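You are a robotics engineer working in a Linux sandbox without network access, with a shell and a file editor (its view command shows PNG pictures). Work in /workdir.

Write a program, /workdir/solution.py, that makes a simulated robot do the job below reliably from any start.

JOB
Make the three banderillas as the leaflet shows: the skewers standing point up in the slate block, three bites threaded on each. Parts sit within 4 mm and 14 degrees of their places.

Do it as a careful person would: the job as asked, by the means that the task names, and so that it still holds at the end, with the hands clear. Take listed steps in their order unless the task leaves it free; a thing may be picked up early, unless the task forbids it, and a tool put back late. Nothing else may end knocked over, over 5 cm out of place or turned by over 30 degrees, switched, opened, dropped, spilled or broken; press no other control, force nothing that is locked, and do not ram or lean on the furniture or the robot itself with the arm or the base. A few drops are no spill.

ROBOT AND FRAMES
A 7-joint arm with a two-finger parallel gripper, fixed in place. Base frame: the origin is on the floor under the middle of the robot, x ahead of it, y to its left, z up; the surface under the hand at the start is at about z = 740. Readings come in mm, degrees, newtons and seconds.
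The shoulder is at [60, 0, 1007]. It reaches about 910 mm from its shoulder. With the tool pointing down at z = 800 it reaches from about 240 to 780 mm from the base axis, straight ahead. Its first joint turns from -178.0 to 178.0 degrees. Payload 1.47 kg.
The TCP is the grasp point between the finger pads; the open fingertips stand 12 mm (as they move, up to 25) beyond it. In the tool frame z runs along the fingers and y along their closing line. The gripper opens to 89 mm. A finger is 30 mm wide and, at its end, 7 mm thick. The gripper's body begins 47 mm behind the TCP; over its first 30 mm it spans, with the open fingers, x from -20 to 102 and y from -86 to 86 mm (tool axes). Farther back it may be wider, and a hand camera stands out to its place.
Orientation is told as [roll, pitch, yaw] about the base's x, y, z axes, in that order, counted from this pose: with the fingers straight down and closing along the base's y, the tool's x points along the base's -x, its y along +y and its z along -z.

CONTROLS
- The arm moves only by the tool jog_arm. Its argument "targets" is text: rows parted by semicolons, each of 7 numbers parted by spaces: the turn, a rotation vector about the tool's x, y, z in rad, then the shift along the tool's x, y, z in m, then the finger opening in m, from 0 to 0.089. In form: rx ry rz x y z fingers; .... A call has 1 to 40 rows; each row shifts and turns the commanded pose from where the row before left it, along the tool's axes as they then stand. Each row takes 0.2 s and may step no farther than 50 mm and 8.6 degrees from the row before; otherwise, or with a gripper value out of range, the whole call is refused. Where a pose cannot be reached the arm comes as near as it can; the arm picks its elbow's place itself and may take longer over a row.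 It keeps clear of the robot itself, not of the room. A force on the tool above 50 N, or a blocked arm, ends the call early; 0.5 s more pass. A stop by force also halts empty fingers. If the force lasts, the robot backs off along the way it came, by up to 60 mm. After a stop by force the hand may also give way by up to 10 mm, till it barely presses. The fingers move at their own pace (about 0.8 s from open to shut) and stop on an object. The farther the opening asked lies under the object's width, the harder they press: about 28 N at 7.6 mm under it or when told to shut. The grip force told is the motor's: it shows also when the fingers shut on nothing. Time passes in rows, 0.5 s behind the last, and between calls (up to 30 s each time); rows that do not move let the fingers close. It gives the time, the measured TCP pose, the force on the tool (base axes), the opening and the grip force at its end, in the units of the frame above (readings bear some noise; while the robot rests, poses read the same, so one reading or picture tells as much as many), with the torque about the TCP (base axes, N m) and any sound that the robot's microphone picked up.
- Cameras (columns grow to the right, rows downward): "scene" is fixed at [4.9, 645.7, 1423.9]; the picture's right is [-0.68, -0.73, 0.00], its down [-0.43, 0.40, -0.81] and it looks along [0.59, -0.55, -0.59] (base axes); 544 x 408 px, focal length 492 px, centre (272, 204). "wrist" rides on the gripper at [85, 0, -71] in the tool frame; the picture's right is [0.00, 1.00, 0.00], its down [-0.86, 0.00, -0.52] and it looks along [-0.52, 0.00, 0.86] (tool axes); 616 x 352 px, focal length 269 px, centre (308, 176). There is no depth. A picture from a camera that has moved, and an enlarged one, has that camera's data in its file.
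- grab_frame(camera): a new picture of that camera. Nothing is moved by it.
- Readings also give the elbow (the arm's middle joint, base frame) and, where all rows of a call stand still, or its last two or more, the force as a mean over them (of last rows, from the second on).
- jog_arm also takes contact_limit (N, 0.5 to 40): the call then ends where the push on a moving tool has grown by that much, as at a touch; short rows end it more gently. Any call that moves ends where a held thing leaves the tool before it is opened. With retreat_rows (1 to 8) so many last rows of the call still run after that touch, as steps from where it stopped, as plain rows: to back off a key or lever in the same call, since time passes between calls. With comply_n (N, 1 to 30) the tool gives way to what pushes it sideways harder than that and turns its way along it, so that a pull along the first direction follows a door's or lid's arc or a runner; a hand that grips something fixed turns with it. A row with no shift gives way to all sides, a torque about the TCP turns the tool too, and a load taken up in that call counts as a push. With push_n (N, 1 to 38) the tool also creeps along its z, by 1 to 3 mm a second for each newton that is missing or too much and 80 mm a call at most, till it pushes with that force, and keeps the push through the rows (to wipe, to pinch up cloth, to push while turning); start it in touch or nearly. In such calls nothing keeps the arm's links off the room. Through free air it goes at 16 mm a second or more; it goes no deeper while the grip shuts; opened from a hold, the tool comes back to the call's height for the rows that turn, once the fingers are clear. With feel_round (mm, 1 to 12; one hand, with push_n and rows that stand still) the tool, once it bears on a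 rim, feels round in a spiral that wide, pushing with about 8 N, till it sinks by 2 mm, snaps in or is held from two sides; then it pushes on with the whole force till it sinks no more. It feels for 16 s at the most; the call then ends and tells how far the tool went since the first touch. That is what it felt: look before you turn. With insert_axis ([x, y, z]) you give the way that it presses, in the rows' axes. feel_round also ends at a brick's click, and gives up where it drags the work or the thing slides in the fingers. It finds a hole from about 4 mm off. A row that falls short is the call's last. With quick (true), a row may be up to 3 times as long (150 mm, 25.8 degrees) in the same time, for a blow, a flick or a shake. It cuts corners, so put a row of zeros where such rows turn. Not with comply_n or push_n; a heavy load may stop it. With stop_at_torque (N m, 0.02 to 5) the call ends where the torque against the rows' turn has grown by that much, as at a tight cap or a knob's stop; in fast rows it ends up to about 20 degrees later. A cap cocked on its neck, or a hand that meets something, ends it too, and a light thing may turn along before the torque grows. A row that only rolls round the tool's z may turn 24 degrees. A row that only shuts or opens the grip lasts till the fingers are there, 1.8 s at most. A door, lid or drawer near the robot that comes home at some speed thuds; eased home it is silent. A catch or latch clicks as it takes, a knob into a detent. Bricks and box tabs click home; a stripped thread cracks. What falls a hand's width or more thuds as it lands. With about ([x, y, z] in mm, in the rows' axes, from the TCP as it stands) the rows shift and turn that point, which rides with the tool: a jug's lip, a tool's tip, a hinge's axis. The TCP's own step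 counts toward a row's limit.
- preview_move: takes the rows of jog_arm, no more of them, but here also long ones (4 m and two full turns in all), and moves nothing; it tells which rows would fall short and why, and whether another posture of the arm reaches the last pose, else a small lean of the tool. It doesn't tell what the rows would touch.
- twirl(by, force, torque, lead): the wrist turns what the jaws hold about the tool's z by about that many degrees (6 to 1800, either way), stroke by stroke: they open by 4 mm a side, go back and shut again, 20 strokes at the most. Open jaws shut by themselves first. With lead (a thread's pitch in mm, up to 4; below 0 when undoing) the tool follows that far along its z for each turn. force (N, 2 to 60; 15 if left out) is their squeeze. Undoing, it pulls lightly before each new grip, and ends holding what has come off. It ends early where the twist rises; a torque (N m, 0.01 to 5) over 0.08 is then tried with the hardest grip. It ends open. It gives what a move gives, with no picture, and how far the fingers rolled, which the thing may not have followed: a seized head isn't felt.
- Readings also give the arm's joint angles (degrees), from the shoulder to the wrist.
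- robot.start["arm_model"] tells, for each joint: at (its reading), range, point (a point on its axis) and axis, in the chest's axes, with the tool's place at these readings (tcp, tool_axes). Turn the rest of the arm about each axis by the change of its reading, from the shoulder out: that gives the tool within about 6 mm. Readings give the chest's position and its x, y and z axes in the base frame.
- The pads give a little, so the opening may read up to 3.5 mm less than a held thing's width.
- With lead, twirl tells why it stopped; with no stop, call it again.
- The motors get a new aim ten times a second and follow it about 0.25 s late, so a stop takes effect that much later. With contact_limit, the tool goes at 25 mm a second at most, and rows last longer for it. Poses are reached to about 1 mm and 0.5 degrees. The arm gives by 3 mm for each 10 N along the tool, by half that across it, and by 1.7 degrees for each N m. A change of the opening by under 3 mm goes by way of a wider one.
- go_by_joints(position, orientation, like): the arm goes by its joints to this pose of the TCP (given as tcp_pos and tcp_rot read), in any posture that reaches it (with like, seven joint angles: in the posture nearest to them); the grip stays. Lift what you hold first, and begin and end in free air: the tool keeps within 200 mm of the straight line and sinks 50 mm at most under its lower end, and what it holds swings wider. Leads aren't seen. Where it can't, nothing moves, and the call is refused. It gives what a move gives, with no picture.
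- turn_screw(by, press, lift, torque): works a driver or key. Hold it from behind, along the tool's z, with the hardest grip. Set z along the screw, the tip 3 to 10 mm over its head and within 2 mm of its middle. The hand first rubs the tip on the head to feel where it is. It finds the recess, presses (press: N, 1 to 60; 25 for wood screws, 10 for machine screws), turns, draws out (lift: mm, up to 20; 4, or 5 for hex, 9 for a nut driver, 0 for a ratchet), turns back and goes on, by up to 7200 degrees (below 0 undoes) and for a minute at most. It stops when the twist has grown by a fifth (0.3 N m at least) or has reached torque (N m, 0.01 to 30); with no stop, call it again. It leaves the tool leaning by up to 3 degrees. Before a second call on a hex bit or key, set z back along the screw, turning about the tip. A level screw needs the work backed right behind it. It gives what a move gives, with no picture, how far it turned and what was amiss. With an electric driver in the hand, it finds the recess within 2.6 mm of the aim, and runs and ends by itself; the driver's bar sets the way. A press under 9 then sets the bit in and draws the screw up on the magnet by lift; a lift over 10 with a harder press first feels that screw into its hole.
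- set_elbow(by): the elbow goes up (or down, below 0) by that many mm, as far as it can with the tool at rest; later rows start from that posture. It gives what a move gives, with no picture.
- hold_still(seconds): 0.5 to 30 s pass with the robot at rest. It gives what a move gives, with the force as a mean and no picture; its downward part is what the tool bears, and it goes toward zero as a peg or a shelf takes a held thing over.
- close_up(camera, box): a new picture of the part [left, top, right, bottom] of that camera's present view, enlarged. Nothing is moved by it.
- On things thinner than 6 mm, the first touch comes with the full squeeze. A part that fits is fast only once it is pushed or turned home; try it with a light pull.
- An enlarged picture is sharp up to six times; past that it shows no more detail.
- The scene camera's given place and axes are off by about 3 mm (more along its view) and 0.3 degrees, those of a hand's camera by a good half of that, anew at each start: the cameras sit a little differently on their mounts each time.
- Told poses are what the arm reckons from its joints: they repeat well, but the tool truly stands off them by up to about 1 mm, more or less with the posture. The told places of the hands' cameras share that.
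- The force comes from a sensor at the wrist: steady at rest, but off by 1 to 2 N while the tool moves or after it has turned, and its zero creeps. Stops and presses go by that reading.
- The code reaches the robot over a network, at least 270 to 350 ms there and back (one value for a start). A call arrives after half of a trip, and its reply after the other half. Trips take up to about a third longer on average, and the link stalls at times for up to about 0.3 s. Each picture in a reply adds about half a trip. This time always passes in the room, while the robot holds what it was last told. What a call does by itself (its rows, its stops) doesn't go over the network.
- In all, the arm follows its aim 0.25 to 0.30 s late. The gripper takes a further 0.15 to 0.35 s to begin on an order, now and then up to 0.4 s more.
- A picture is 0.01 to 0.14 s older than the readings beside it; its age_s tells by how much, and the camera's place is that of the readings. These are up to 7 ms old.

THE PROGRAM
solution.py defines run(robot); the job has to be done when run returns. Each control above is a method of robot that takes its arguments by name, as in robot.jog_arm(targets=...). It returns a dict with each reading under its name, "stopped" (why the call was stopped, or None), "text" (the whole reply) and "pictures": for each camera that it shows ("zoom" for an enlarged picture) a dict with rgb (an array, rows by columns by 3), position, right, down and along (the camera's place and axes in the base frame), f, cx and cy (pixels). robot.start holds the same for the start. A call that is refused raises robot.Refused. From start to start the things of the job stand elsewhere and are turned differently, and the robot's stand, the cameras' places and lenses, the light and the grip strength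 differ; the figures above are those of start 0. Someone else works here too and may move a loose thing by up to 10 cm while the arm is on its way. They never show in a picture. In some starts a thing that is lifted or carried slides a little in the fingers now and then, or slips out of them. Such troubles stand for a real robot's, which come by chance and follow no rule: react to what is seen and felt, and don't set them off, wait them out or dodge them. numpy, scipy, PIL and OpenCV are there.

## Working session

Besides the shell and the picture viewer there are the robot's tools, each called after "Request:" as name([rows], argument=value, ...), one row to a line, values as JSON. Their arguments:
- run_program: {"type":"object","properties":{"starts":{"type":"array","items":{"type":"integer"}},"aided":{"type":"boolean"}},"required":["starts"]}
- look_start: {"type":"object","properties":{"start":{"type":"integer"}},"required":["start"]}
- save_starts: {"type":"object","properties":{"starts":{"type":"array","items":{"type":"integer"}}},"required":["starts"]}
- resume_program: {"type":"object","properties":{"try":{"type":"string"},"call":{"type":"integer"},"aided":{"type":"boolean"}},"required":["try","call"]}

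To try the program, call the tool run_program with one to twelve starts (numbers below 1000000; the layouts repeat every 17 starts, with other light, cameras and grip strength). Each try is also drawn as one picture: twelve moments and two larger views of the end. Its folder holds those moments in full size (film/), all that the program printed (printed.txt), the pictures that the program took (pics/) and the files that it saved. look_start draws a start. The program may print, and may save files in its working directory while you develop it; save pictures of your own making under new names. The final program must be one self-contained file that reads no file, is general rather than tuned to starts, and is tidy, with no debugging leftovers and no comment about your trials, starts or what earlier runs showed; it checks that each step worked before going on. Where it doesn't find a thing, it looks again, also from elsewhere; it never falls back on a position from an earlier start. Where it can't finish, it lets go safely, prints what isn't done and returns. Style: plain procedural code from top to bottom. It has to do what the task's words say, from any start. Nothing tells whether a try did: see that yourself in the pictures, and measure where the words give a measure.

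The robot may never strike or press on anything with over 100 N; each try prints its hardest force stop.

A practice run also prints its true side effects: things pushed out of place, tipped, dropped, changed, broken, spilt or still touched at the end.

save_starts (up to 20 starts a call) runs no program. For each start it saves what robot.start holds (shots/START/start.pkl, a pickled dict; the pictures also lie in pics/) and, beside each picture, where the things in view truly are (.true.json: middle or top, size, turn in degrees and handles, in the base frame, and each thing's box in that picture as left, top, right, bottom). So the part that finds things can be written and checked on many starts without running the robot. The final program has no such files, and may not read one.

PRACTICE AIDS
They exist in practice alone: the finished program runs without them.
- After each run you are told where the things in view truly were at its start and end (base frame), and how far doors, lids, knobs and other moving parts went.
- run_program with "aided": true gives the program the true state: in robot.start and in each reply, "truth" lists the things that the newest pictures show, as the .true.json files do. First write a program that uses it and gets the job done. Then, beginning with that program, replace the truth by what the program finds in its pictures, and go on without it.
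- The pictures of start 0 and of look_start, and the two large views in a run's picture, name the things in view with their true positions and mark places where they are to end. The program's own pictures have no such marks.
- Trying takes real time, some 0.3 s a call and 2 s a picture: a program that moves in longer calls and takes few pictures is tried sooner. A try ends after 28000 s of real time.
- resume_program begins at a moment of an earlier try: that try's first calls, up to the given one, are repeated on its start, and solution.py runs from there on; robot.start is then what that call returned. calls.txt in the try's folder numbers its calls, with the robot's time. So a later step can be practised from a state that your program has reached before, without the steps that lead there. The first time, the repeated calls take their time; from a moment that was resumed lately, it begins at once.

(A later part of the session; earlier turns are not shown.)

```bash
cd /workdir && cat src/b_see.py
```

```text
# ---------------------------------------------------------------- pictures

def make_view(picture):
    """A picture as log colour ratios and log brightness, with its camera and the fingers' mask."""
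    logs = np.log(cv2.GaussianBlur(np.asarray(picture["rgb"], np.float32), (0, 0), 0.8) + 8)
    tone = np.dstack([logs[..., 0] - logs[..., 1], logs[..., 2] - logs[..., 1], logs.mean(-1)])
    wood = (tone[..., 0] > 0.18) & (tone[..., 0] < 0.6) & (tone[..., 2] > 3.7)
    usual = np.median(tone[wood][::7] if wood.any() else tone[0], axis=0)
    if S["cast"] is None:
        S["cast"] = usual[:2] - WOOD_TONE
    view = {
        "tone": tone - np.float32([*S["cast"], usual[2]]),
        "glare": np.clip((np.exp(logs[..., 0]) - 190) / 30, 0, 1),
        "likeness": {},
        "at": np.array(picture["position"]) + S["R"] @ S["camera shift"],
        "axes": unit(np.array([picture["right"], picture["down"], picture["along"]])).T,
        "f": picture["f"],
        "centre": np.array([picture["cx"], picture["cy"]]) - 0.5,
    }
    fingers = both_sides(finger_boxes(S["width"], S["width"]))
    view["free"] = 1 - silhouette(view, [{"p": S["p"], "R": S["R"], "pieces": fingers}], 1)
    return view


def unmasked(view):
    return dict(view, free=np.ones_like(view["free"]))


def project(view, points):
    """The pixels of points and their depths."""
    local = (points - view["at"]) @ view["axes"]
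    depth = np.maximum(local[..., 2], 1.0)
    return view["centre"] + view["f"] * local[..., :2] / depth[..., None], depth


def sample(view, image, points):
    """The image's values where the points show; zero outside it."""
    pixels = project(view, points)[0].astype(np.float32)
    values = cv2.remap(image, pixels.reshape(len(pixels), -1, 2), None, cv2.INTER_LINEAR)
    return values.reshape(points.shape[:-1] + image.shape[2:])


def silhouette(view, items, grow=0):
    mask = np.zeros(view["tone"].shape[:2], np.float32)
    for item in items:
        for piece in pieces_of(item):
            pixels, depth = project(view, piece)
            if (depth > 15).any():
                cv2.fillConvexPoly(mask, cv2.convexHull(np.int32(pixels[depth > 15].round())), 1)
    return cv2.dilate(mask, np.ones((2 * grow + 1, 2 * grow + 1), np.uint8))


def at_height(view, point, z):
    """The point of height z that shows at the same pixel."""
    return view["at"] + (point - view["at"]) * (z - view["at"][2]) / (point[2] - view["at"][2])


def grid_at(z):
    return np.dstack([GRID, np.full(GRID.shape[:2], z)])


def likeness(view, kind):
    """An image from 0 to 1 of a kind's colour, which deepens in shade and turns pale yellow in glare."""
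    if kind not in view["likeness"]:
        hue_low, hue_high, pale, deep = COLOUR[kind]
        tone, glare = view["tone"], view["glare"]
        hue = np.degrees(np.arctan2(-tone[..., 1], tone[..., 0]))
        saturation = np.hypot(tone[..., 0], tone[..., 1])
        if kind in LIGHT:
            hue_high, pale, deep = hue_high + 28 * glare, pale * (1 - glare / 2), deep + 0.05 * glare
        off = np.hypot(np.radians(hue - np.clip(hue, hue_low, hue_high)) * saturation,
                       np.maximum(pale - saturation, 0)) / (0.03 + 0.06 * pale)
        over = np.maximum(saturation / deep - 1, 0) / 0.35
        view["likeness"][kind] = np.float32(np.exp(-off ** 2 - over ** 2))
    return view["likeness"][kind]


# ---------------------------------------------------------------- fitting shapes to pictures

def outline(view, item):
    """Points along a thing's outline as the camera sees it, and the outward directions there."""
    points, normals = [], []
    for piece in pieces_of(item):
        count = 64 if length(np.ptp(piece, axis=0)) < 150 else 320
        rays = unit(piece - view["at"])
        ahead = unit(rays.max(0) + rays.min(0))
        right = unit(np.cross(view["axes"][:, 1], ahead))
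        flat = rays @ np.array([right, np.cross(ahead, right)]).T / (rays @ ahead)[:, None]
        first = cv2.convexHull(np.float32(flat * 1000), returnPoints=False)[:, 0]
        second = np.roll(first, -1)
        way = np.r_[0, np.cumsum(length(rays[second] - rays[first]))]
        stops = (np.arange(count) + 0.5) / count * way[-1]
        side = np.searchsorted(way, stops) - 1
        share = ((stops - way[side]) / np.diff(way)[side])[:, None]
        points.append(piece[first[side]] * (1 - share) + piece[second[side]] * share)
        normals.append(unit(np.cross(rays[second[side]], rays[first[side]])))
    return np.vstack(points), np.vstack(normals)


def find_edges(view, item, reach):
    """Seek a thing's edge within reach of its outline.

    Gives the outline's visible points and directions, the edge's offsets, their weights and the
    size of a pixel there.
    """
    points, normals = outline(view, item)
    pixel = project(view, points)[1] / view["f"]
    step = np.maximum(0.8 * pixel, reach / 10)
    offsets = np.arange(-13, 14) * step[:, None]
    lines = points[:, None] + offsets[..., None] * normals[:, None]
    tone = sample(view, view["tone"], lines)
    free = sample(view, view["free"], lines) > 0.99
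    like = sample(view, likeness(view, item["kind"]), lines)
    contrast = length((tone[:, 4:-2] - tone[:, 2:-4]) * [2.5, 2, 1]) * free[:, 4:-2] * free[:, 2:-4]
    inside, outside = (like[:, :-6] + like[:, 1:-5]) / 2, (like[:, 5:-1] + like[:, 6:]) / 2
    offsets = offsets[:, 3:-3]
    score = np.sqrt(contrast) * (0.3 + inside) * (1.3 - outside)
    score *= np.exp(-0.5 * (offsets / np.maximum(reach, 2 * pixel)[:, None]) ** 2)
    peaks = (contrast[:, 1:-1] >= contrast[:, :-2]) & (contrast[:, 1:-1] >= contrast[:, 2:])
    rows, best = np.arange(len(points)), np.argmax(score[:, 1:-1] * peaks, axis=1) + 1
    before, peak, after = (contrast[rows, best + k] for k in (-1, 0, 1))
    between = np.clip((after - before) / (2 * (2 * peak - before - after) + 1e-6), -0.5, 0.5)
    weight = np.clip((peak - 0.04) / 0.12, 0, 1) * (0.5 + 0.5 * inside[rows, best])
    found = points, normals, offsets[rows, best] + between * step, weight, pixel
    return [values[free[:, 11:16].all(1)] for values in found]


def fit(views, item, spread, frame=EYE, reaches=(5, 4, 3, 2, 1.2, 0.8)):
    """Move a thing till its outline lies on the pictures' edges.

    spread tells how far it may shift along and turn about the frame's axes. The result's "match",
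    from 0 to 1, tells how much of its outline was found.
    """
    spread = np.array(spread, float)
    moved, fitted = np.zeros(6), dict(item)
    for reach in reaches:
        edges = zip(*(find_edges(view, fitted, reach) for view in views))
        points, normals, offsets, weight, pixel = (np.concatenate(values) for values in edges)
        if len(points) < 16:
            return dict(item, match=0.0)
        slope = np.hstack([normals @ frame, np.radians(np.cross(points - fitted["p"], normals)) @ frame])
        slope *= spread
        change = np.zeros(6)
        for scale in (1.0, 0.5, 0.3, 0.3):
            misfit = (offsets - slope @ change) / np.maximum(scale * reach, 0.6 * pixel)
            weighted = slope.T * weight / (1 + misfit ** 2) ** 2 / (0.3 + pixel ** 2)
            change = np.linalg.solve(weighted @ slope + np.eye(6), weighted @ offsets - moved)
        moved += change
        fitted["p"] = item["p"] + frame @ (moved * spread)[:3]
        fitted["R"] = turn(frame @ (moved * spread)[3:]) @ item["R"]
    misfit = (offsets - slope @ change) / np.maximum(0.8 if item["kind"] in BARREL_END else 0.5, pixel)
    fitted["match"] = float(np.sum(weight * np.exp(-misfit ** 2)) / max(len(points), 45))
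    return fitted


def presence(view, item, step=2.5, least=0.8):
    """How much more of a thing's colour shows a step inside its outline than a step outside.

    None if less than the least share of it is in view.
    """
    points, normals = outline(view, item)
    points, normals = points[:64], normals[:64]
    free = sample(view, view["free"], points) > 0.99
    if free.mean() < least:
        return None
    inside, outside = (sample(view, likeness(view, item["kind"]), points + k * normals)
                       for k in (-step, step))
    return float(np.mean((inside - outside)[free]))


def sharpness(view, item):
    """From 0 to 1: how much of a thing's outline lies on sharp edges, whatever their colours."""
    points, normals = outline(view, item)
    offsets = np.linspace(-1, 1, 17)
    lines = points[:, None] + offsets[:, None] * normals[:, None]
    tone = sample(view, view["tone"], lines)
    free = (sample(view, view["free"], lines[:, 4:-4]) > 0.99).all(1)
    slope = tone[:, 2:] - tone[:, :-2]
    here, shading = slope[:, 3:-3], (slope[:, :-6] + slope[:, 6:]) / 2
    step = np.minimum(length(here), length(here - shading))
    step *= np.exp(0.6 * np.minimum(tone[:, 4:-4, 2], 0))  # dark tones are grainy
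    sharp = step ** 2 / (step ** 2 + 0.05 ** 2) * np.exp(-0.5 * (offsets[4:-4] / 0.3) ** 2)
    return float(sharp.max(1)[free].sum() / max(free.sum(), 20))


def find_hole(view, part, reach):
    """The middle of a bite's hole on the end toward the camera, and how plain it is (0 to 1)."""
    side = np.sign((view["at"] - part["p"]) @ part["R"][:, 2])
    end = SIZE[part["kind"]][2] / 2
    span = np.arange(-reach, reach + 0.01, 0.2)
    shifts = np.array([(x, y, 0) for x in span for y in span])
    radial = circle(0.35, 0)
    plain = []
    for radius, depth in HOLE_RIMS[part["kind"]]:
        rim = shifts[:, None] + circle(radius, side * (end - depth))
        steps = []
        for way in (radial, np.cross(UP, radial)):
            one, other = (sample(view, view["tone"], part["p"] + (rim + k * way) @ part["R"].T)
                          for k in (-1, 1))
            steps.append(length(one - other) ** 2)
        across, along = steps
        plain.append(np.mean((across - along) / (across + along + 0.005), axis=1))
    plain = np.mean(plain, axis=0)
    best = np.argmax(plain)
    return part["p"] + part["R"] @ (shifts[best] + UP * side * end), float(plain[best])


def resting(kind, view, spot, base, yaw, lean):
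    """A part that shows at a spot, leans so far from upright and has its lowest point at base."""
    R = turn([0, 0, yaw]) @ turn([0, lean, 0])
    lowest = points_of([thing(kind, [0, 0, 0], R)])[:, 2].min()
    return thing(kind, at_height(view, spot, base - lowest), R)


def lying_skewers(view, spot, base):
    """Guesses at a skewer whose handle shows at a spot: level, or with one end propped up."""
    for lean in (90, 84, 78, 72, 65, 58, 98, 108):
        start = resting("skewer", view, spot, base, 0, lean)
        outward, _, upward = start["R"][:, 2]
        shafts = np.stack([circle(r * outward, r * upward, 360) for r in range(6, 100, 3)], axis=1)
        yaw = np.argmax(sample(view, likeness(view, "skewer"), start["p"] + shafts).mean(1))
        for along in (-8, 0, 8) if lean == 90 else (0,):
            yield resting("skewer", view, spot + turn([0, 0, yaw])[:, 0] * along, base, yaw, lean)


def oddness(part):
    """How unlikely a pose is: floating, sunk into a board or the block, or propped up."""
    points = points_of([part])
    foot = points[points[:, 2] < points[:, 2].min() + 0.5].mean(0)
    floating = abs(foot[2] - ground(foot, SIZE[part["kind"]][0] / 4)) > 1
    sunk = (ground(points, -5) - points[:, 2]).max() > 4
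    return 0.5 * floating + 0.15 * sunk + 0.08 * (0.01 < abs(part["R"][2, 2]) < 0.99)


def identify(view, kind, spot):
    """The pose in which a part of this kind best explains what shows at a spot."""
    guesses = []
    for base in {float(ground(spot, margin)) for margin in (-12, 12)}:
        standing = (0, 30, 60) if kind in SQUARE else (0,)
        guesses += [resting(kind, view, spot, base, yaw, 0) for yaw in standing]
        if kind == "skewer":
            guesses += lying_skewers(view, spot, base)
        else:
            guesses += [resting(kind, view, spot, base, yaw, 90) for yaw in range(0, 180, 30)]
    fits = [fit([view], guess, (8, 8, 0, 0, 0, 30)) for guess in guesses]
    for part in fits:
        part["merit"] = (part["match"] + (presence(view, part) or 0)) / 2 - oddness(part)
        if kind != "skewer" and abs(unit(view["at"] - part["p"]) @ part["R"][:, 2]) > 0.45:
            part["merit"] += 0.8 * (find_hole(view, part, 1.6)[1] - 0.4)
    return max(fits, key=lambda part: part["merit"])


def camera_error(view):
    """How far the camera sits from its told place (tool frame), from where the fingertips show.

    None if they do not show plainly.
    """
    view, half, tip = unmasked(view), S["width"] / 2, fingertip(S["width"])
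    finger = np.vstack([circle(radius, half + y)[:, [0, 2, 1]] + [x, 0, z]
                        for y, radius in ((0, 2), (2, 3), (7, 3))
                        for x in (-12, 12) for z in (tip - 3, tip - 42)])
    fingers = dict(thing("fingers", S["p"], S["R"]), pieces=[finger, finger * [1, -1, 1]])
    guesses = [dict(fingers, p=S["p"] + view["axes"] @ shift)
               for shift in itertools.product(range(-4, 5), range(-4, 5, 2), range(-6, 7, 3))]
    fits = [fit([view], guess, (3, 3, 3, 0, 0, 0), reaches=(1.2, 0.8, 0.6, 0.5)) for guess in guesses]
    seen = max(fits, key=lambda fitted: sharpness(view, fitted))
    return (S["p"] - seen["p"]) @ S["R"] if sharpness(view, seen) > 0.6 else None


def table_map(views, z, measure):
    """The mean over the views of a measure of each on the cells at height z; zero if unseen."""
    cells = grid_at(z)
    seen = [sample(view, view["free"] * (1 - silhouette(view, S["leaflet"])), cells) for view in views]
    total = sum(free * sample(view, np.float32(measure(view)), cells)
                for view, free in zip(views, seen))
    return total / np.maximum(sum(seen), 1)


def best_rectangle(evidence, size, yaws, open_back=False):
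    """Score, middle and yaw of the rectangle with most evidence inside it and least round it."""
    coarse = cv2.blur(evidence, (3, 3))[::2, ::2]
    half, rim = np.array(size[:2]) / 2, 14
    span = np.arange(-52, 53) * 2 * CELL
    cells = np.dstack(np.meshgrid(span, span))
    found = []
    for yaw in yaws:
        local = cells @ turn([0, 0, yaw])[:2, :2]
        beyond = (abs(local) - half).max(-1)
        inside, around = beyond < 0, (beyond > 0) & (beyond < rim)
        if open_back:
            around &= local[..., 0] < 0
        kernel = np.float32(0.6 * inside / inside.sum() - 0.4 * around / around.sum())
        scores = cv2.filter2D(coarse, -1, kernel, borderType=cv2.BORDER_CONSTANT)
        _, score, _, (column, row) = cv2.minMaxLoc(scores)
        found.append((score, GRID[2 * row, 2 * column], yaw))
    return max(found, key=lambda entry: entry[0])


def find_slabs(views, kind, most):
    """The slate block or the boards in these views."""
    def measure(view):
        bright = view["tone"][..., 2] > 0.42
        return 2 * likeness(view, kind) * (bright if kind == "board" else ~bright) - 1

    size, slabs = SIZE[kind], []
    evidence = table_map(views, TABLE + size[2], measure)
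    for _ in range(most + 2):
        score, middle, yaw = best_rectangle(evidence, size, range(0, 180, 4))
        if score < 0.3 or len(slabs) == most:
            break
        slab = thing(kind, [*middle, TABLE + size[2] / 2], turn([0, 0, yaw]))
        slab = fit(views, slab, (15, 15, 0, 0, 0, 10), reaches=(14, 10, 6, 4, 2, 1.5))
        local = (grid_at(0) - slab["p"]) @ slab["R"]
        evidence[(abs(local[..., :2]) < np.array(size[:2]) / 2).all(-1)] = -1
        if slab["match"] > 0.35:
            slabs.append(slab)
    return slabs


def find_leaflet(views):
    """The leaflet's stand, from the long edge on which it meets the table."""
    evidence = table_map(views, TABLE, lambda view: 2 * likeness(view, "leaflet") - 1)
    depth, width, height = SIZE["leaflet"]
    score, middle, yaw = best_rectangle(evidence, (24, width), range(-30, 31), open_back=True)
    if score < 0.5:
        return []
    R = turn([0, 0, yaw])
    stand = thing("leaflet", [*middle, TABLE + height / 2] + R[:, 0] * (depth / 2 - 12), R)
    return [fit(views, stand, (6, 10, 0, 0, 0, 1), reaches=(12, 8, 5, 3))]


def likely_spots(view, known):
    """Spots with the colour and size of a part that no known thing explains, best first.

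    Each comes with the kinds that it might be.
    """
    cells = grid_at(TABLE + 12)
    unexplained = view["free"] * (1 - silhouette(view, known, 2))
    blobs = []
    for kind in KINDS:
        like = likeness(view, kind) * unexplained
        if kind == "black olive":
            like *= view["tone"][..., 2] < -0.1
        like = sample(view, np.float32(like), cells)
        blur = SIZE[kind][0] / CELL / 4
        blobs.append(cv2.GaussianBlur(like, (0, 0), blur) - cv2.GaussianBlur(like, (0, 0), 4 * blur))
    seen = cv2.erode(sample(view, view["free"], cells), np.ones((11, 11), np.uint8))
    best = np.max(blobs, axis=0)
    peaks = (best == cv2.dilate(best, np.ones((15, 15), np.uint8))) & (best * seen > 0.22)
    spots = []
    for cell in sorted(zip(*np.nonzero(peaks)), key=lambda cell: -best[cell]):
        ranked = sorted(((blob[cell], kind) for kind, blob in zip(KINDS, blobs)), reverse=True)
        spots.append((cells[cell], [kind for strength, kind in ranked if strength > 0.1]))
    return spots
```

```bash
cd /workdir && cat src/c_arm.py src/d_plan.py
```

```text
# ---------------------------------------------------------------- the arm

def spin(angle):
    """Rotations about z by angles in radians."""
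    c, s, zero = np.cos(angle), np.sin(angle), np.zeros_like(angle)
    rows = np.stack([c, -s, zero, s, c, zero, zero, zero, zero + 1], -1)
    return rows.reshape(np.shape(angle) + (3, 3))


def arm_pose(joints):
    """The TCP, the tool's axes, the elbow and the wrist at these joint angles."""
    q, twist = np.radians(joints), turn([90, 0, 0])
    upper = spin(q[0]) @ twist.T @ spin(q[1]) @ twist @ spin(q[2])
    fore = upper @ twist @ spin(np.pi - q[3])
    hand = fore @ twist @ spin(q[4]) @ twist @ spin(q[5])
    R = hand @ twist.T @ spin(q[6])
    elbow = SHOULDER + upper @ [52.5, 0, 293]
    wrist = elbow + fore @ [77.5, -342.5, 0]
    return wrist + 76 * hand[..., 0] + 247 * R[..., 2], R, elbow, wrist


def freedom(joints):
    """Near 0 where axes of the shoulder and the wrist line up; there a small move flips the joints."""
    _, q2, q3, _, q5, q6, _ = np.radians(joints).T
    shoulder, wrist = np.sin(q2), np.sin(q6 + 0.12)
    return np.sqrt((shoulder * wrist) ** 2 + (wrist * np.cos(q3)) ** 2 + (shoulder * np.cos(q5)) ** 2)


def strain(joints):
    """How awkward postures are: elbow swung out, arm stretched or folded, wrist near its limits."""
    _, _, q3, q4, q5, q6, q7 = joints.T
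    excess = [(60 - q4) / 20, (q4 - 140) / 20, (abs(q5) - 80) / 60, -q6 / 80, (q6 - 135) / 30,
              (abs(q7) - 115) / 50, (0.35 - freedom(joints)) / 0.2]
    return abs(q3) / 40 + abs(q5) / 400 + np.sum(np.maximum(excess, 0) ** 2, axis=0)


def solve_arm(p, R, like=None):
    """The least strained joint angles for a pose of the tool, or those most like others, or None."""
    twist = turn([90, 0, 0])
    q7 = np.radians(np.arange(*JOINT_RANGE[6]))
    hand = R @ spin(-q7) @ twist
    to_shoulder = np.einsum("nji,nj->ni", hand, SHOULDER - p + 247 * R[:, 2] + 76 * hand[:, :, 0])
    upper, fore = np.hypot(52.5, 293), np.hypot(77.5, 342.5)
    cosine = (upper ** 2 + fore ** 2 - length(to_shoulder) ** 2) / (2 * upper * fore)
    bend = np.arccos(np.clip(cosine, -1, 1)) - np.arctan2(52.5, 293) - np.arctan2(77.5, 342.5)
    in_forearm = [-77.5, 342.5, 0] - spin(-bend) @ [52.5, 293, 0]
    sine = to_shoulder[:, 2] / in_forearm[:, 0]
    real = (abs(cosine) < 1) & (abs(sine) < 1)
    q7, hand, to_shoulder, bend, in_forearm = (
        values[real] for values in (q7, hand, to_shoulder, bend, in_forearm))
    postures = []
    for q5 in (np.arcsin(sine[real]), np.pi - np.arcsin(sine[real])):
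        q6 = (np.arctan2(-in_forearm[:, 1], in_forearm[:, 0] * np.cos(q5))
              - np.arctan2(to_shoulder[:, 1], to_shoulder[:, 0]))
        arm = hand @ spin(-q6) @ twist.T @ spin(-q5) @ twist.T @ spin(-bend) @ twist.T
        side = np.where(arm[:, 2, 0] < 0, 1, -1)
        postures.append(np.column_stack([
            np.arctan2(side * arm[:, 1, 2], side * arm[:, 0, 2]),
            side * np.arccos(np.clip(arm[:, 2, 2], -1, 1)),
            np.arctan2(side * arm[:, 2, 1], -side * arm[:, 2, 0]), np.pi - bend, q5, q6, q7]))
    postures = (np.degrees(np.vstack(postures)) + 180) % 360 - 180
    postures = postures[((postures > JOINT_RANGE[:, 0]) & (postures < JOINT_RANGE[:, 1])).all(1)]
    cost = strain(postures) if like is None else strain(postures) + length(postures - like) / 10
    return postures[np.argmin(cost)] if len(postures) else None


def postures_along(poses):
    """The postures in which the robot will pass these poses: it moves its joints least."""
    joints = S["joints"]
    for p, R in poses:
        for _ in range(3):
            places, axes = arm_pose((joints + 0.1 * np.eye(8, 7)).T)[:2]
            errors = np.hstack([np.degrees(p - places) / 1000, turn_vector(R @ axes.swapaxes(1, 2))])
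            slope = (errors[7] - errors[:7]) / 0.1
            joints = joints + slope @ np.linalg.solve(slope.T @ slope + 1e-4 * np.eye(6), errors[7])
        yield joints


def note(reply):
    S.update(p=np.array(reply["tcp_pos"], float), joints=np.array(reply["joint angles"], float),
             R=Rotation.from_euler("xyz", reply["tcp_rot"], degrees=True).as_matrix() @ DOWNWARD,
             width=reply["width"])


def send_rows(rows, options):
    """One call of jog_arm. False if it was refused or stopped."""
    text = ";".join(" ".join("%.6f" % value for value in row) for row in rows)
    try:
        reply = S["robot"].jog_arm(targets=text, **options)
    except S["robot"].Refused:
        return False
    note(reply)
    return not reply["stopped"]


def jog(poses, step=40.0, **options):
    """Move straight from pose to pose, by at most step a row. False if the robot stopped early."""
    rows, (p, R) = [], S["aim"]
    poses = poses + poses[-1:]
    strides = abs(np.diff([S["joints"], *postures_along(poses)], axis=0)).max(1)
    for (next_p, next_R), stride in zip(poses, strides):
        swing = turn_vector(R.T @ next_R)
        count = int(max(length(next_p - p) / step, length(swing) / 8, stride / 9)) + 1
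        for k in range(count):
            shift = (next_p - p) @ R @ turn(swing * k / count) / count
            rows.append([*np.radians(swing) / count, *shift / 1000, S["opening"] / 1000])
        p, R = next_p, next_R
    for first in range(0, len(rows), 40):
        if not send_rows(rows[first:first + 40], options):
            S["aim"] = S["p"], S["R"]
            return False
    # The joints' play shows in each reading, so the readings correct the aim only by half.
    miss, twist = S["p"] - p, turn_vector(S["R"] @ R.T)
    arrived = length(miss) < 6 and length(twist) < 6
    share = 0.5 if arrived else 1.0
    S["aim"] = p + share * miss, turn(share * twist) @ R
    return arrived


def rise(by):
    p, R = S["aim"]
    return jog([(p + UP * by, R)], step=15)


def set_fingers(opening):
    S["opening"] = opening
    jog([S["aim"]])


def take_posture(joints):
    """Let the robot find its own way to these joint angles; for free air only."""
    p, R = arm_pose(joints)[:2]
    angles = Rotation.from_matrix(R @ DOWNWARD).as_euler("xyz", degrees=True)
    try:
        note(S["robot"].go_by_joints(position=p.tolist(), orientation=angles.tolist(),
                                     like=joints.tolist()))
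    except S["robot"].Refused:
        return False
    S["aim"] = S["p"], S["R"]
    return True


# ---------------------------------------------------------------- keeping clear of things

def seat_of(layer, hole):
    """A part of the given layer as it is to sit at one of the block's holes."""
    heights = [SIZE[kinds[hole]][2] for kinds in LAYERS[:layer + 1]]
    above = SIZE["slate"][2] / 2 - HOLE_DEPTH + sum(heights) - heights[-1] / 2
    slate = S["slate"]
    return thing(LAYERS[layer][hole], slate["p"] + slate["R"] @ [(hole - 1) * HOLE_PITCH, 0, above],
                 slate["R"])


def seated_parts():
    return [seat_of(layer, hole) for hole in range(3) for layer in range(S["built"][hole])]


def obstacles(without=None, extra=()):
    """Points on everything that stands on the table."""
    parts = [part for part in S["loose"] + seated_parts()
             if without is None or length(part["p"] - without["p"]) > 1]
    clouds = [points_of([S["slate"]] + S["boards"] + parts + list(extra))]
    clouds += [stand["p"] + 1.05 * (points_of([stand]) - stand["p"]) for stand in S["leaflet"]]
    return cKDTree(np.vstack(clouds))


def hand_clearance(p, R, inner, outer, around):
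    """How far the hand is from the obstacles, with the fingers anywhere between two openings."""
    boxes = np.array(finger_boxes(inner, outer) + HAND_BOXES, float)
    outermost = p + np.vstack(both_sides(boxes)) @ R.T
    above = outermost[:, 2] - ground(outermost)
    if above[:16].min() < 0.5 or above[32:].min() < 6:
        return 0.0
    local = (around.data[around.query_ball_point(p - 110 * R[:, 2], 225)] - p) @ R
    local[:, 1] = abs(local[:, 1])
    gaps = np.maximum(np.maximum(boxes[:, None, 0] - local, local - boxes[:, None, 1]), 0)
    return float(np.sqrt(np.einsum("bpi,bpi->bp", gaps, gaps).min(initial=900)))


def arm_clearance(joints, around):
    p, R, elbow, wrist = arm_pose(joints)
    spine = np.vstack([np.linspace(elbow, wrist, 9), np.linspace(wrist, p - 247 * R[:, 2], 3)])
    return min(around.query(spine)[0].min(), spine[:, 2].min() - TABLE) - 75


def reach(p, R, around):
    """Joint angles for a pose that keep the arm off the obstacles, or None."""
    joints = solve_arm(p, R)
    return joints if joints is not None and arm_clearance(joints, around) > 0 else None


def room_at(joints, around):
    """The clearance of the hand, what it holds and the arm in a posture."""
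    p, R = arm_pose(joints)[:2]
    gaps = [hand_clearance(p, R, *sorted([S["width"], S["opening"]]), around),
            arm_clearance(joints, around) + 20, p[2] - TABLE - 30]
    if S["held"]:
        points = points_of([carried(S["held"], p, R)])[::5]
        gaps += [around.query(points)[0].min(), points[:, 2].min() - TABLE]
    return min(gaps)


def postures_between(first, last):
    """Postures along the straight way between two, close enough to check each for room."""
    poses = [arm_pose(joints) for joints in np.linspace(first, last, 7)]
    stride = max(max(length(b[0] - a[0]) / 19, length(turn_vector(a[1].T @ b[1])) / 3.8)
                 for a, b in zip(poses, poses[1:]))
    return np.linspace(first, last, 2 * int(3 * stride) + 3)[1:]


def postures_above(joints):
    """A posture and others that hold the tool ever higher and nearer to the robot."""
    p, R = arm_pose(joints)[:2]
    inward = (SHOULDER - p) * [1, 1, 0]
    postures = [joints]
    for lift, share in ((60, 0.0), (120, 0.05), (170, 0.2), (220, 0.7)):
        higher = p + UP * min(lift, max(TABLE + 340 - p[2], 0))
        raised = solve_arm(higher + unit(inward) * share * max(length(inward) - 420, 0), R,
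                           postures[-1])
        if raised is not None:
            postures.append(raised)
    return postures


def follow_route(goal, dip, least_freedom=0.0):
    """Go to the pose of a posture: up, across and down, no higher than room demands."""
    p, R = arm_pose(goal)[:2]
    around = obstacles()

    def arm_stays_clear(poses):
        postures = postures_along(poses + [(p - UP * dip, R)])
        return all(arm_clearance(joints, around) > -15 and freedom(joints) >= least_freedom
                   and abs(joints).max() < 177 for joints in postures)

    if length(p - S["p"]) < 15 and length(turn_vector(R.T @ S["R"])) < 15:
        return arm_stays_clear([]) and jog([(p, R)])
    margin = max(min(room_at(S["joints"], around), room_at(goal, around), 20) * 0.75, 0)
    ups, downs = postures_above(S["joints"]), postures_above(goal)
    routes = [(i, [], j) for i in range(len(ups)) for j in range(len(downs))]
    routes += [(i, [rest_posture(p + S["p"])], j) for i, _, j in routes]
    for i, middle, j in sorted(routes, key=lambda route: route[0] + 9 * len(route[1]) + route[2]):
        stops = [ups[i]] + middle + [downs[j]]
        way = np.vstack([postures_between(a, b) for a, b in zip(stops, stops[1:])])
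        if all(room_at(joints, around) >= margin for joints in [*ups[1:i + 1], *downs[:j], *way]):
            poses = [arm_pose(joints)[:2] for joints in [*ups[1:i + 1], *way[1::2], *downs[:j][::-1]]]
            if arm_stays_clear(poses):
                return jog(poses) and arm_stays_clear([])
    return False


def survey_posture(bearing, radius, height, tilt):
    p = SHOULDER * [1, 1, 0] + turn([0, 0, bearing]) @ [radius, 0, TABLE + height]
    return solve_arm(p, tool_axes(bearing + 180, tilt))


def rest_posture(toward):
    return survey_posture(heading(toward), 420, 320, -25)


def unwind():
    """Go high up, away from everything, and take an easy posture there."""
    rise(max(TABLE + 220 - S["p"][2], 0))
    joints = rest_posture(S["p"])
    jog([(arm_pose(joints)[0], S["R"])])
    if not take_posture(joints):
        follow_route(joints, 0)


def travel(goal, dip=0.0):
    """Bring the tool to the pose of a posture, with room for the arm to sink by dip from there."""
    if follow_route(goal, dip, min(0.15, freedom(S["joints"]) / 2, freedom(goal) / 2)):
        return True
    if S["held"] and not still_held():
        return False
    unwind()
    highest = postures_above(goal)[-1]
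    if arm_pose(highest)[0][2] > TABLE + 250:
        take_posture(highest)
    return follow_route(goal, dip)


# ---------------------------------------------------------------- planning

def is_upright(part):
    return abs(part["R"][2, 2]) > 0.7


def grip_width(held):
    return SIZE[held["kind"]][2 if abs(held["R"][1, 2]) > 0.7 else 0]


def tool_for(held, goal):
    """The pose of the tool that brings a held part to a goal."""
    R = goal["R"] @ held["R"].T
    return goal["p"] - R @ held["p"], R


def entry_height(layer, hole):
    """How far over its seat a part is when it meets the hole or the skewer's point."""
    if layer == 0:
        return HOLE_DEPTH
    seat = seat_of(layer, hole)
    return seat_of(0, hole)["p"][2] + POINT - seat["p"][2] + SIZE[seat["kind"]][2] / 2


def seat_pose(held, layer, hole, yaw):
    seat = seat_of(layer, hole)
    return tool_for(held, dict(seat, R=turn([0, 0, yaw]) @ seat["R"]))


def plan_seat(held, start_axes, layer, hole, around):
    """The best way to bring a held part to its seat, or None.

    "short" is how far over the seat the hand has to let go; the part slides the rest.
    """
    kind, axis, width = held["kind"], held["R"][:, 2], grip_width(held)
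    if not (axis[0] > 0.2 and axis[2] < -0.1 and abs(axis[1]) < 0.35):
        return None
    most = 15 if kind in SQUARE else 25
    options = []
    for yaw in range(0, 360, 90 if kind in SQUARE else 15):
        p, R = seat_pose(held, layer, hole, yaw)
        low = reach(p, R, around)
        high = None if low is None else reach(p + UP * (entry_height(layer, hole) + 20), R, around)
        if high is None:
            continue
        for short in range(0, most, 2):
            room = hand_clearance(p + UP * short, R, width, width + 10, around)
            if room > 1.5:
                crosswise = abs(R[:, 1] @ S["slate"]["R"][:, 0])
                swing = length(turn_vector(R.T @ start_axes))
                cost = max(strain(low), strain(high)) + 1 - crosswise + swing / 400
                cost += short / 20 + 1 / room + (short > most - 5)
                options.append({"cost": cost, "yaw": yaw, "short": short, "above": high})
                break
    return min(options, key=lambda option: option["cost"], default=None)


def hole_order(layer):
    """The order in which to serve the holes; skewers must not stand in the way of the next."""
    if layer > 0:
        return 0, 2, 1
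    skewer = thing("skewer", [0, 0, 0], turn([0, 90, 0]))
    R = tool_axes(180, 25)
    held = in_tool(skewer, grip_position(skewer, R, 22, 0, True), R)

    def cost(order):
        standing = [seat_of(0, hole) for hole in order]
        plans = [plan_seat(held, R, 0, hole, obstacles(extra=standing[:k])) for k, hole in enumerate(order)]
        return sum(plan["cost"] if plan else 100 for plan in plans)

    return min(itertools.permutations(range(3)), key=cost)


def grip_point(part, direct):
    """A skewer on its way to the block is held by the handle's top, to leave the foot free."""
    along = 0 if part["kind"] != "skewer" else 20 if direct else 4
    return part["p"] + part["R"][:, 2] * along


def grip_position(part, R, opening, lift, direct):
    """The TCP with which the pads cover a part best without touching what it rests on."""
    up_x, up_y, up_z = abs(R[2])
    depth = SIZE[part["kind"]][2 if is_upright(part) else 0] / 2 - 1 - lift - (opening / 2 + 7) * up_y
    even = min(depth / (up_x + up_z), 9)
    from_side = even + (15 - even) * max(1 - up_x / 0.4, 0)
    from_tip = min((depth - from_side * up_x) / up_z, 11)
    on_pad = [(from_side - 15) * np.sign(R[2, 0]), 0, fingertip(20) - from_tip]
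    return grip_point(part, direct) - R @ on_pad


def grip_choices(part):
    """Cost, yaw, skew, tilt, roll and lift of each way to grip a part, and whether it is direct.

    A direct grip can take the part to its seat; the others can only move it to a better spot.
    With a skew the closing fingers turn the part by that much.
    """
    kind, upright = part["kind"], is_upright(part)
    facing = heading(part["R"][:, 0 if upright else 2])
    if kind == "skewer":
        sides, skews = (0, 180), (0, -15, 15, -30, 30, -45, 45)
    elif upright and kind not in SQUARE:
        sides, skews = range(0, 360, 15), (0,)
    else:
        sides, skews = (0, 90, 180, 270), (0, -12, 12, -24, 24)
    tilts = (25, 20, 15, 10, 0, -20, -30, -40, -50, -60)
    for side, skew, tilt, roll, lift in itertools.product(sides, skews, tilts, (0, -8, 8, -16, 16),
                                                          (0,) if kind == "skewer" else (0, 5, 11)):
        cost = abs(skew) / 18 + abs(roll) / (4 if kind == "skewer" else 7) + lift / 4
        if upright:
            direct, ideal = tilt <= -20, -40
        else:
            direct, ideal = tilt >= 10 and side in ((180,) if kind == "skewer" else (0, 180)), 25
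        if direct:
            yield cost + abs(tilt - ideal) / 25, facing + side, skew, tilt, roll, lift, True
        yield cost + 4 + abs(tilt) / 50, facing + side, skew, tilt, roll, lift, False


def plan_pick(part, around, layer=None, hole=None, moving=True):
    """The best grip on a part: a direct one if a seat is given, or one for moving it. None if none."""
    best = {"cost": 14.0}
    for cost, yaw, skew, tilt, roll, lift, direct in sorted(grip_choices(part)):
        if cost >= best["cost"]:
            break
        if not (layer is not None if direct else moving):
            continue
        R, pivot = tool_axes(yaw + skew, tilt, roll), grip_point(part, direct)
        cost += 1.5 * sum(length(spot - part["p"]) < 25 and length(turn_vector(R.T @ axes)) < 12
                          for spot, axes in S["misses"])
        swept = [carried(in_tool(part, pivot, EYE), pivot, turn([0, 0, skew * share]))
                 for share in (0.2, 0.4, 0.6, 0.8, 1)]
        width = grip_width(in_tool(swept[-1], pivot, R))
        span = width + (30 if part["kind"] == "skewer" else 20) * np.tan(np.radians(abs(skew)))
        p = grip_position(part, R, span + 14, lift, direct)
        low = reach(p, R, around)
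        high = None if low is None else reach(p + UP * HOVER, R, around)
        if high is None or cost + max(strain(low), strain(high)) >= best["cost"]:
            continue
        if skew and around.query(points_of(swept))[0].min() < 2.5:
            continue
        room, opening = max((min(hand_clearance(p, R, width, span + 2 * gap, around), gap), span + 2 * gap)
                            for gap in (2.5, 4, 7))
        if room < 1.5:
            continue
        cost += max(strain(low), strain(high)) + 4 / room
        held = in_tool(swept[-1], p, R)
        if part["kind"] != "skewer" and held["R"][0, 2] < 0:
            held["R"] = held["R"] @ turn([180, 0, 0])
        if direct and cost < best["cost"]:
            seat = plan_seat(held, R, layer, hole, around)
            cost += seat["cost"] / 2 if seat else 100
        if cost < best["cost"]:
            best = {"cost": cost, "p": p, "R": R, "above": high, "opening": opening, "held": held,
                    "direct": direct}
    return best if "p" in best else None


def plan_parking(held, layer, hole):
    """A pose in which to put a held part down on free table, from where it can be taken on."""
    up = S["up in tool"] @ held["R"]
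    if held["kind"] in SQUARE or abs(up[2]) > 0.7:
        up = up * (abs(up) == abs(up).max())
    else:
        up = up * [1, 1, 0]
    up = held["R"] @ unit(up)
    tilt, roll = np.degrees([-np.arcsin(up[0]), np.arctan2(up[1], -up[2])])
    around, options = obstacles(), []
    used = cv2.convexHull(np.float32(around.data[:, :2]))
    for radius, bearing, swing in itertools.product(range(400, 681, 40), range(-35, 61, 5),
                                                    (0, -45, 45, -90, 90)):
        R = tool_axes(bearing + 180 + swing, tilt, roll)
        p = SHOULDER + turn([0, 0, bearing])[:, 0] * radius
        points = points_of([carried(held, p, R)])
        drop = UP * (points[:, 2].min() - TABLE - 0.5)
        room = around.query(points[::5] - drop)[0].min()
        on_table = cv2.pointPolygonTest(used, tuple(p[:2]), True) > -20
        if room > 25 and on_table and ground(points).max() == TABLE:
            options.append((abs(swing) / 90 + 150 / min(room, 90), p - drop, R))
    width = grip_width(held)
    for _, p, R in sorted(options, key=lambda option: option[0]):
        high = reach(p + UP * HOVER, R, around)
        shorts = [short for short in (0, 2, 4, 8, 14)
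                  if high is not None and hand_clearance(p + UP * short, R, width, width + 14, around) > 8]
        if not shorts or strain(high) > 1.5 or reach(p, R, around) is None:
            continue
        onward = layer is None or plan_pick(carried(held, p, R), around, layer, hole, moving=False)
        if onward is True or onward and onward["cost"] < 3.5:
            return {"p": p + UP * shorts[0], "R": R, "above": high}
    return None
```

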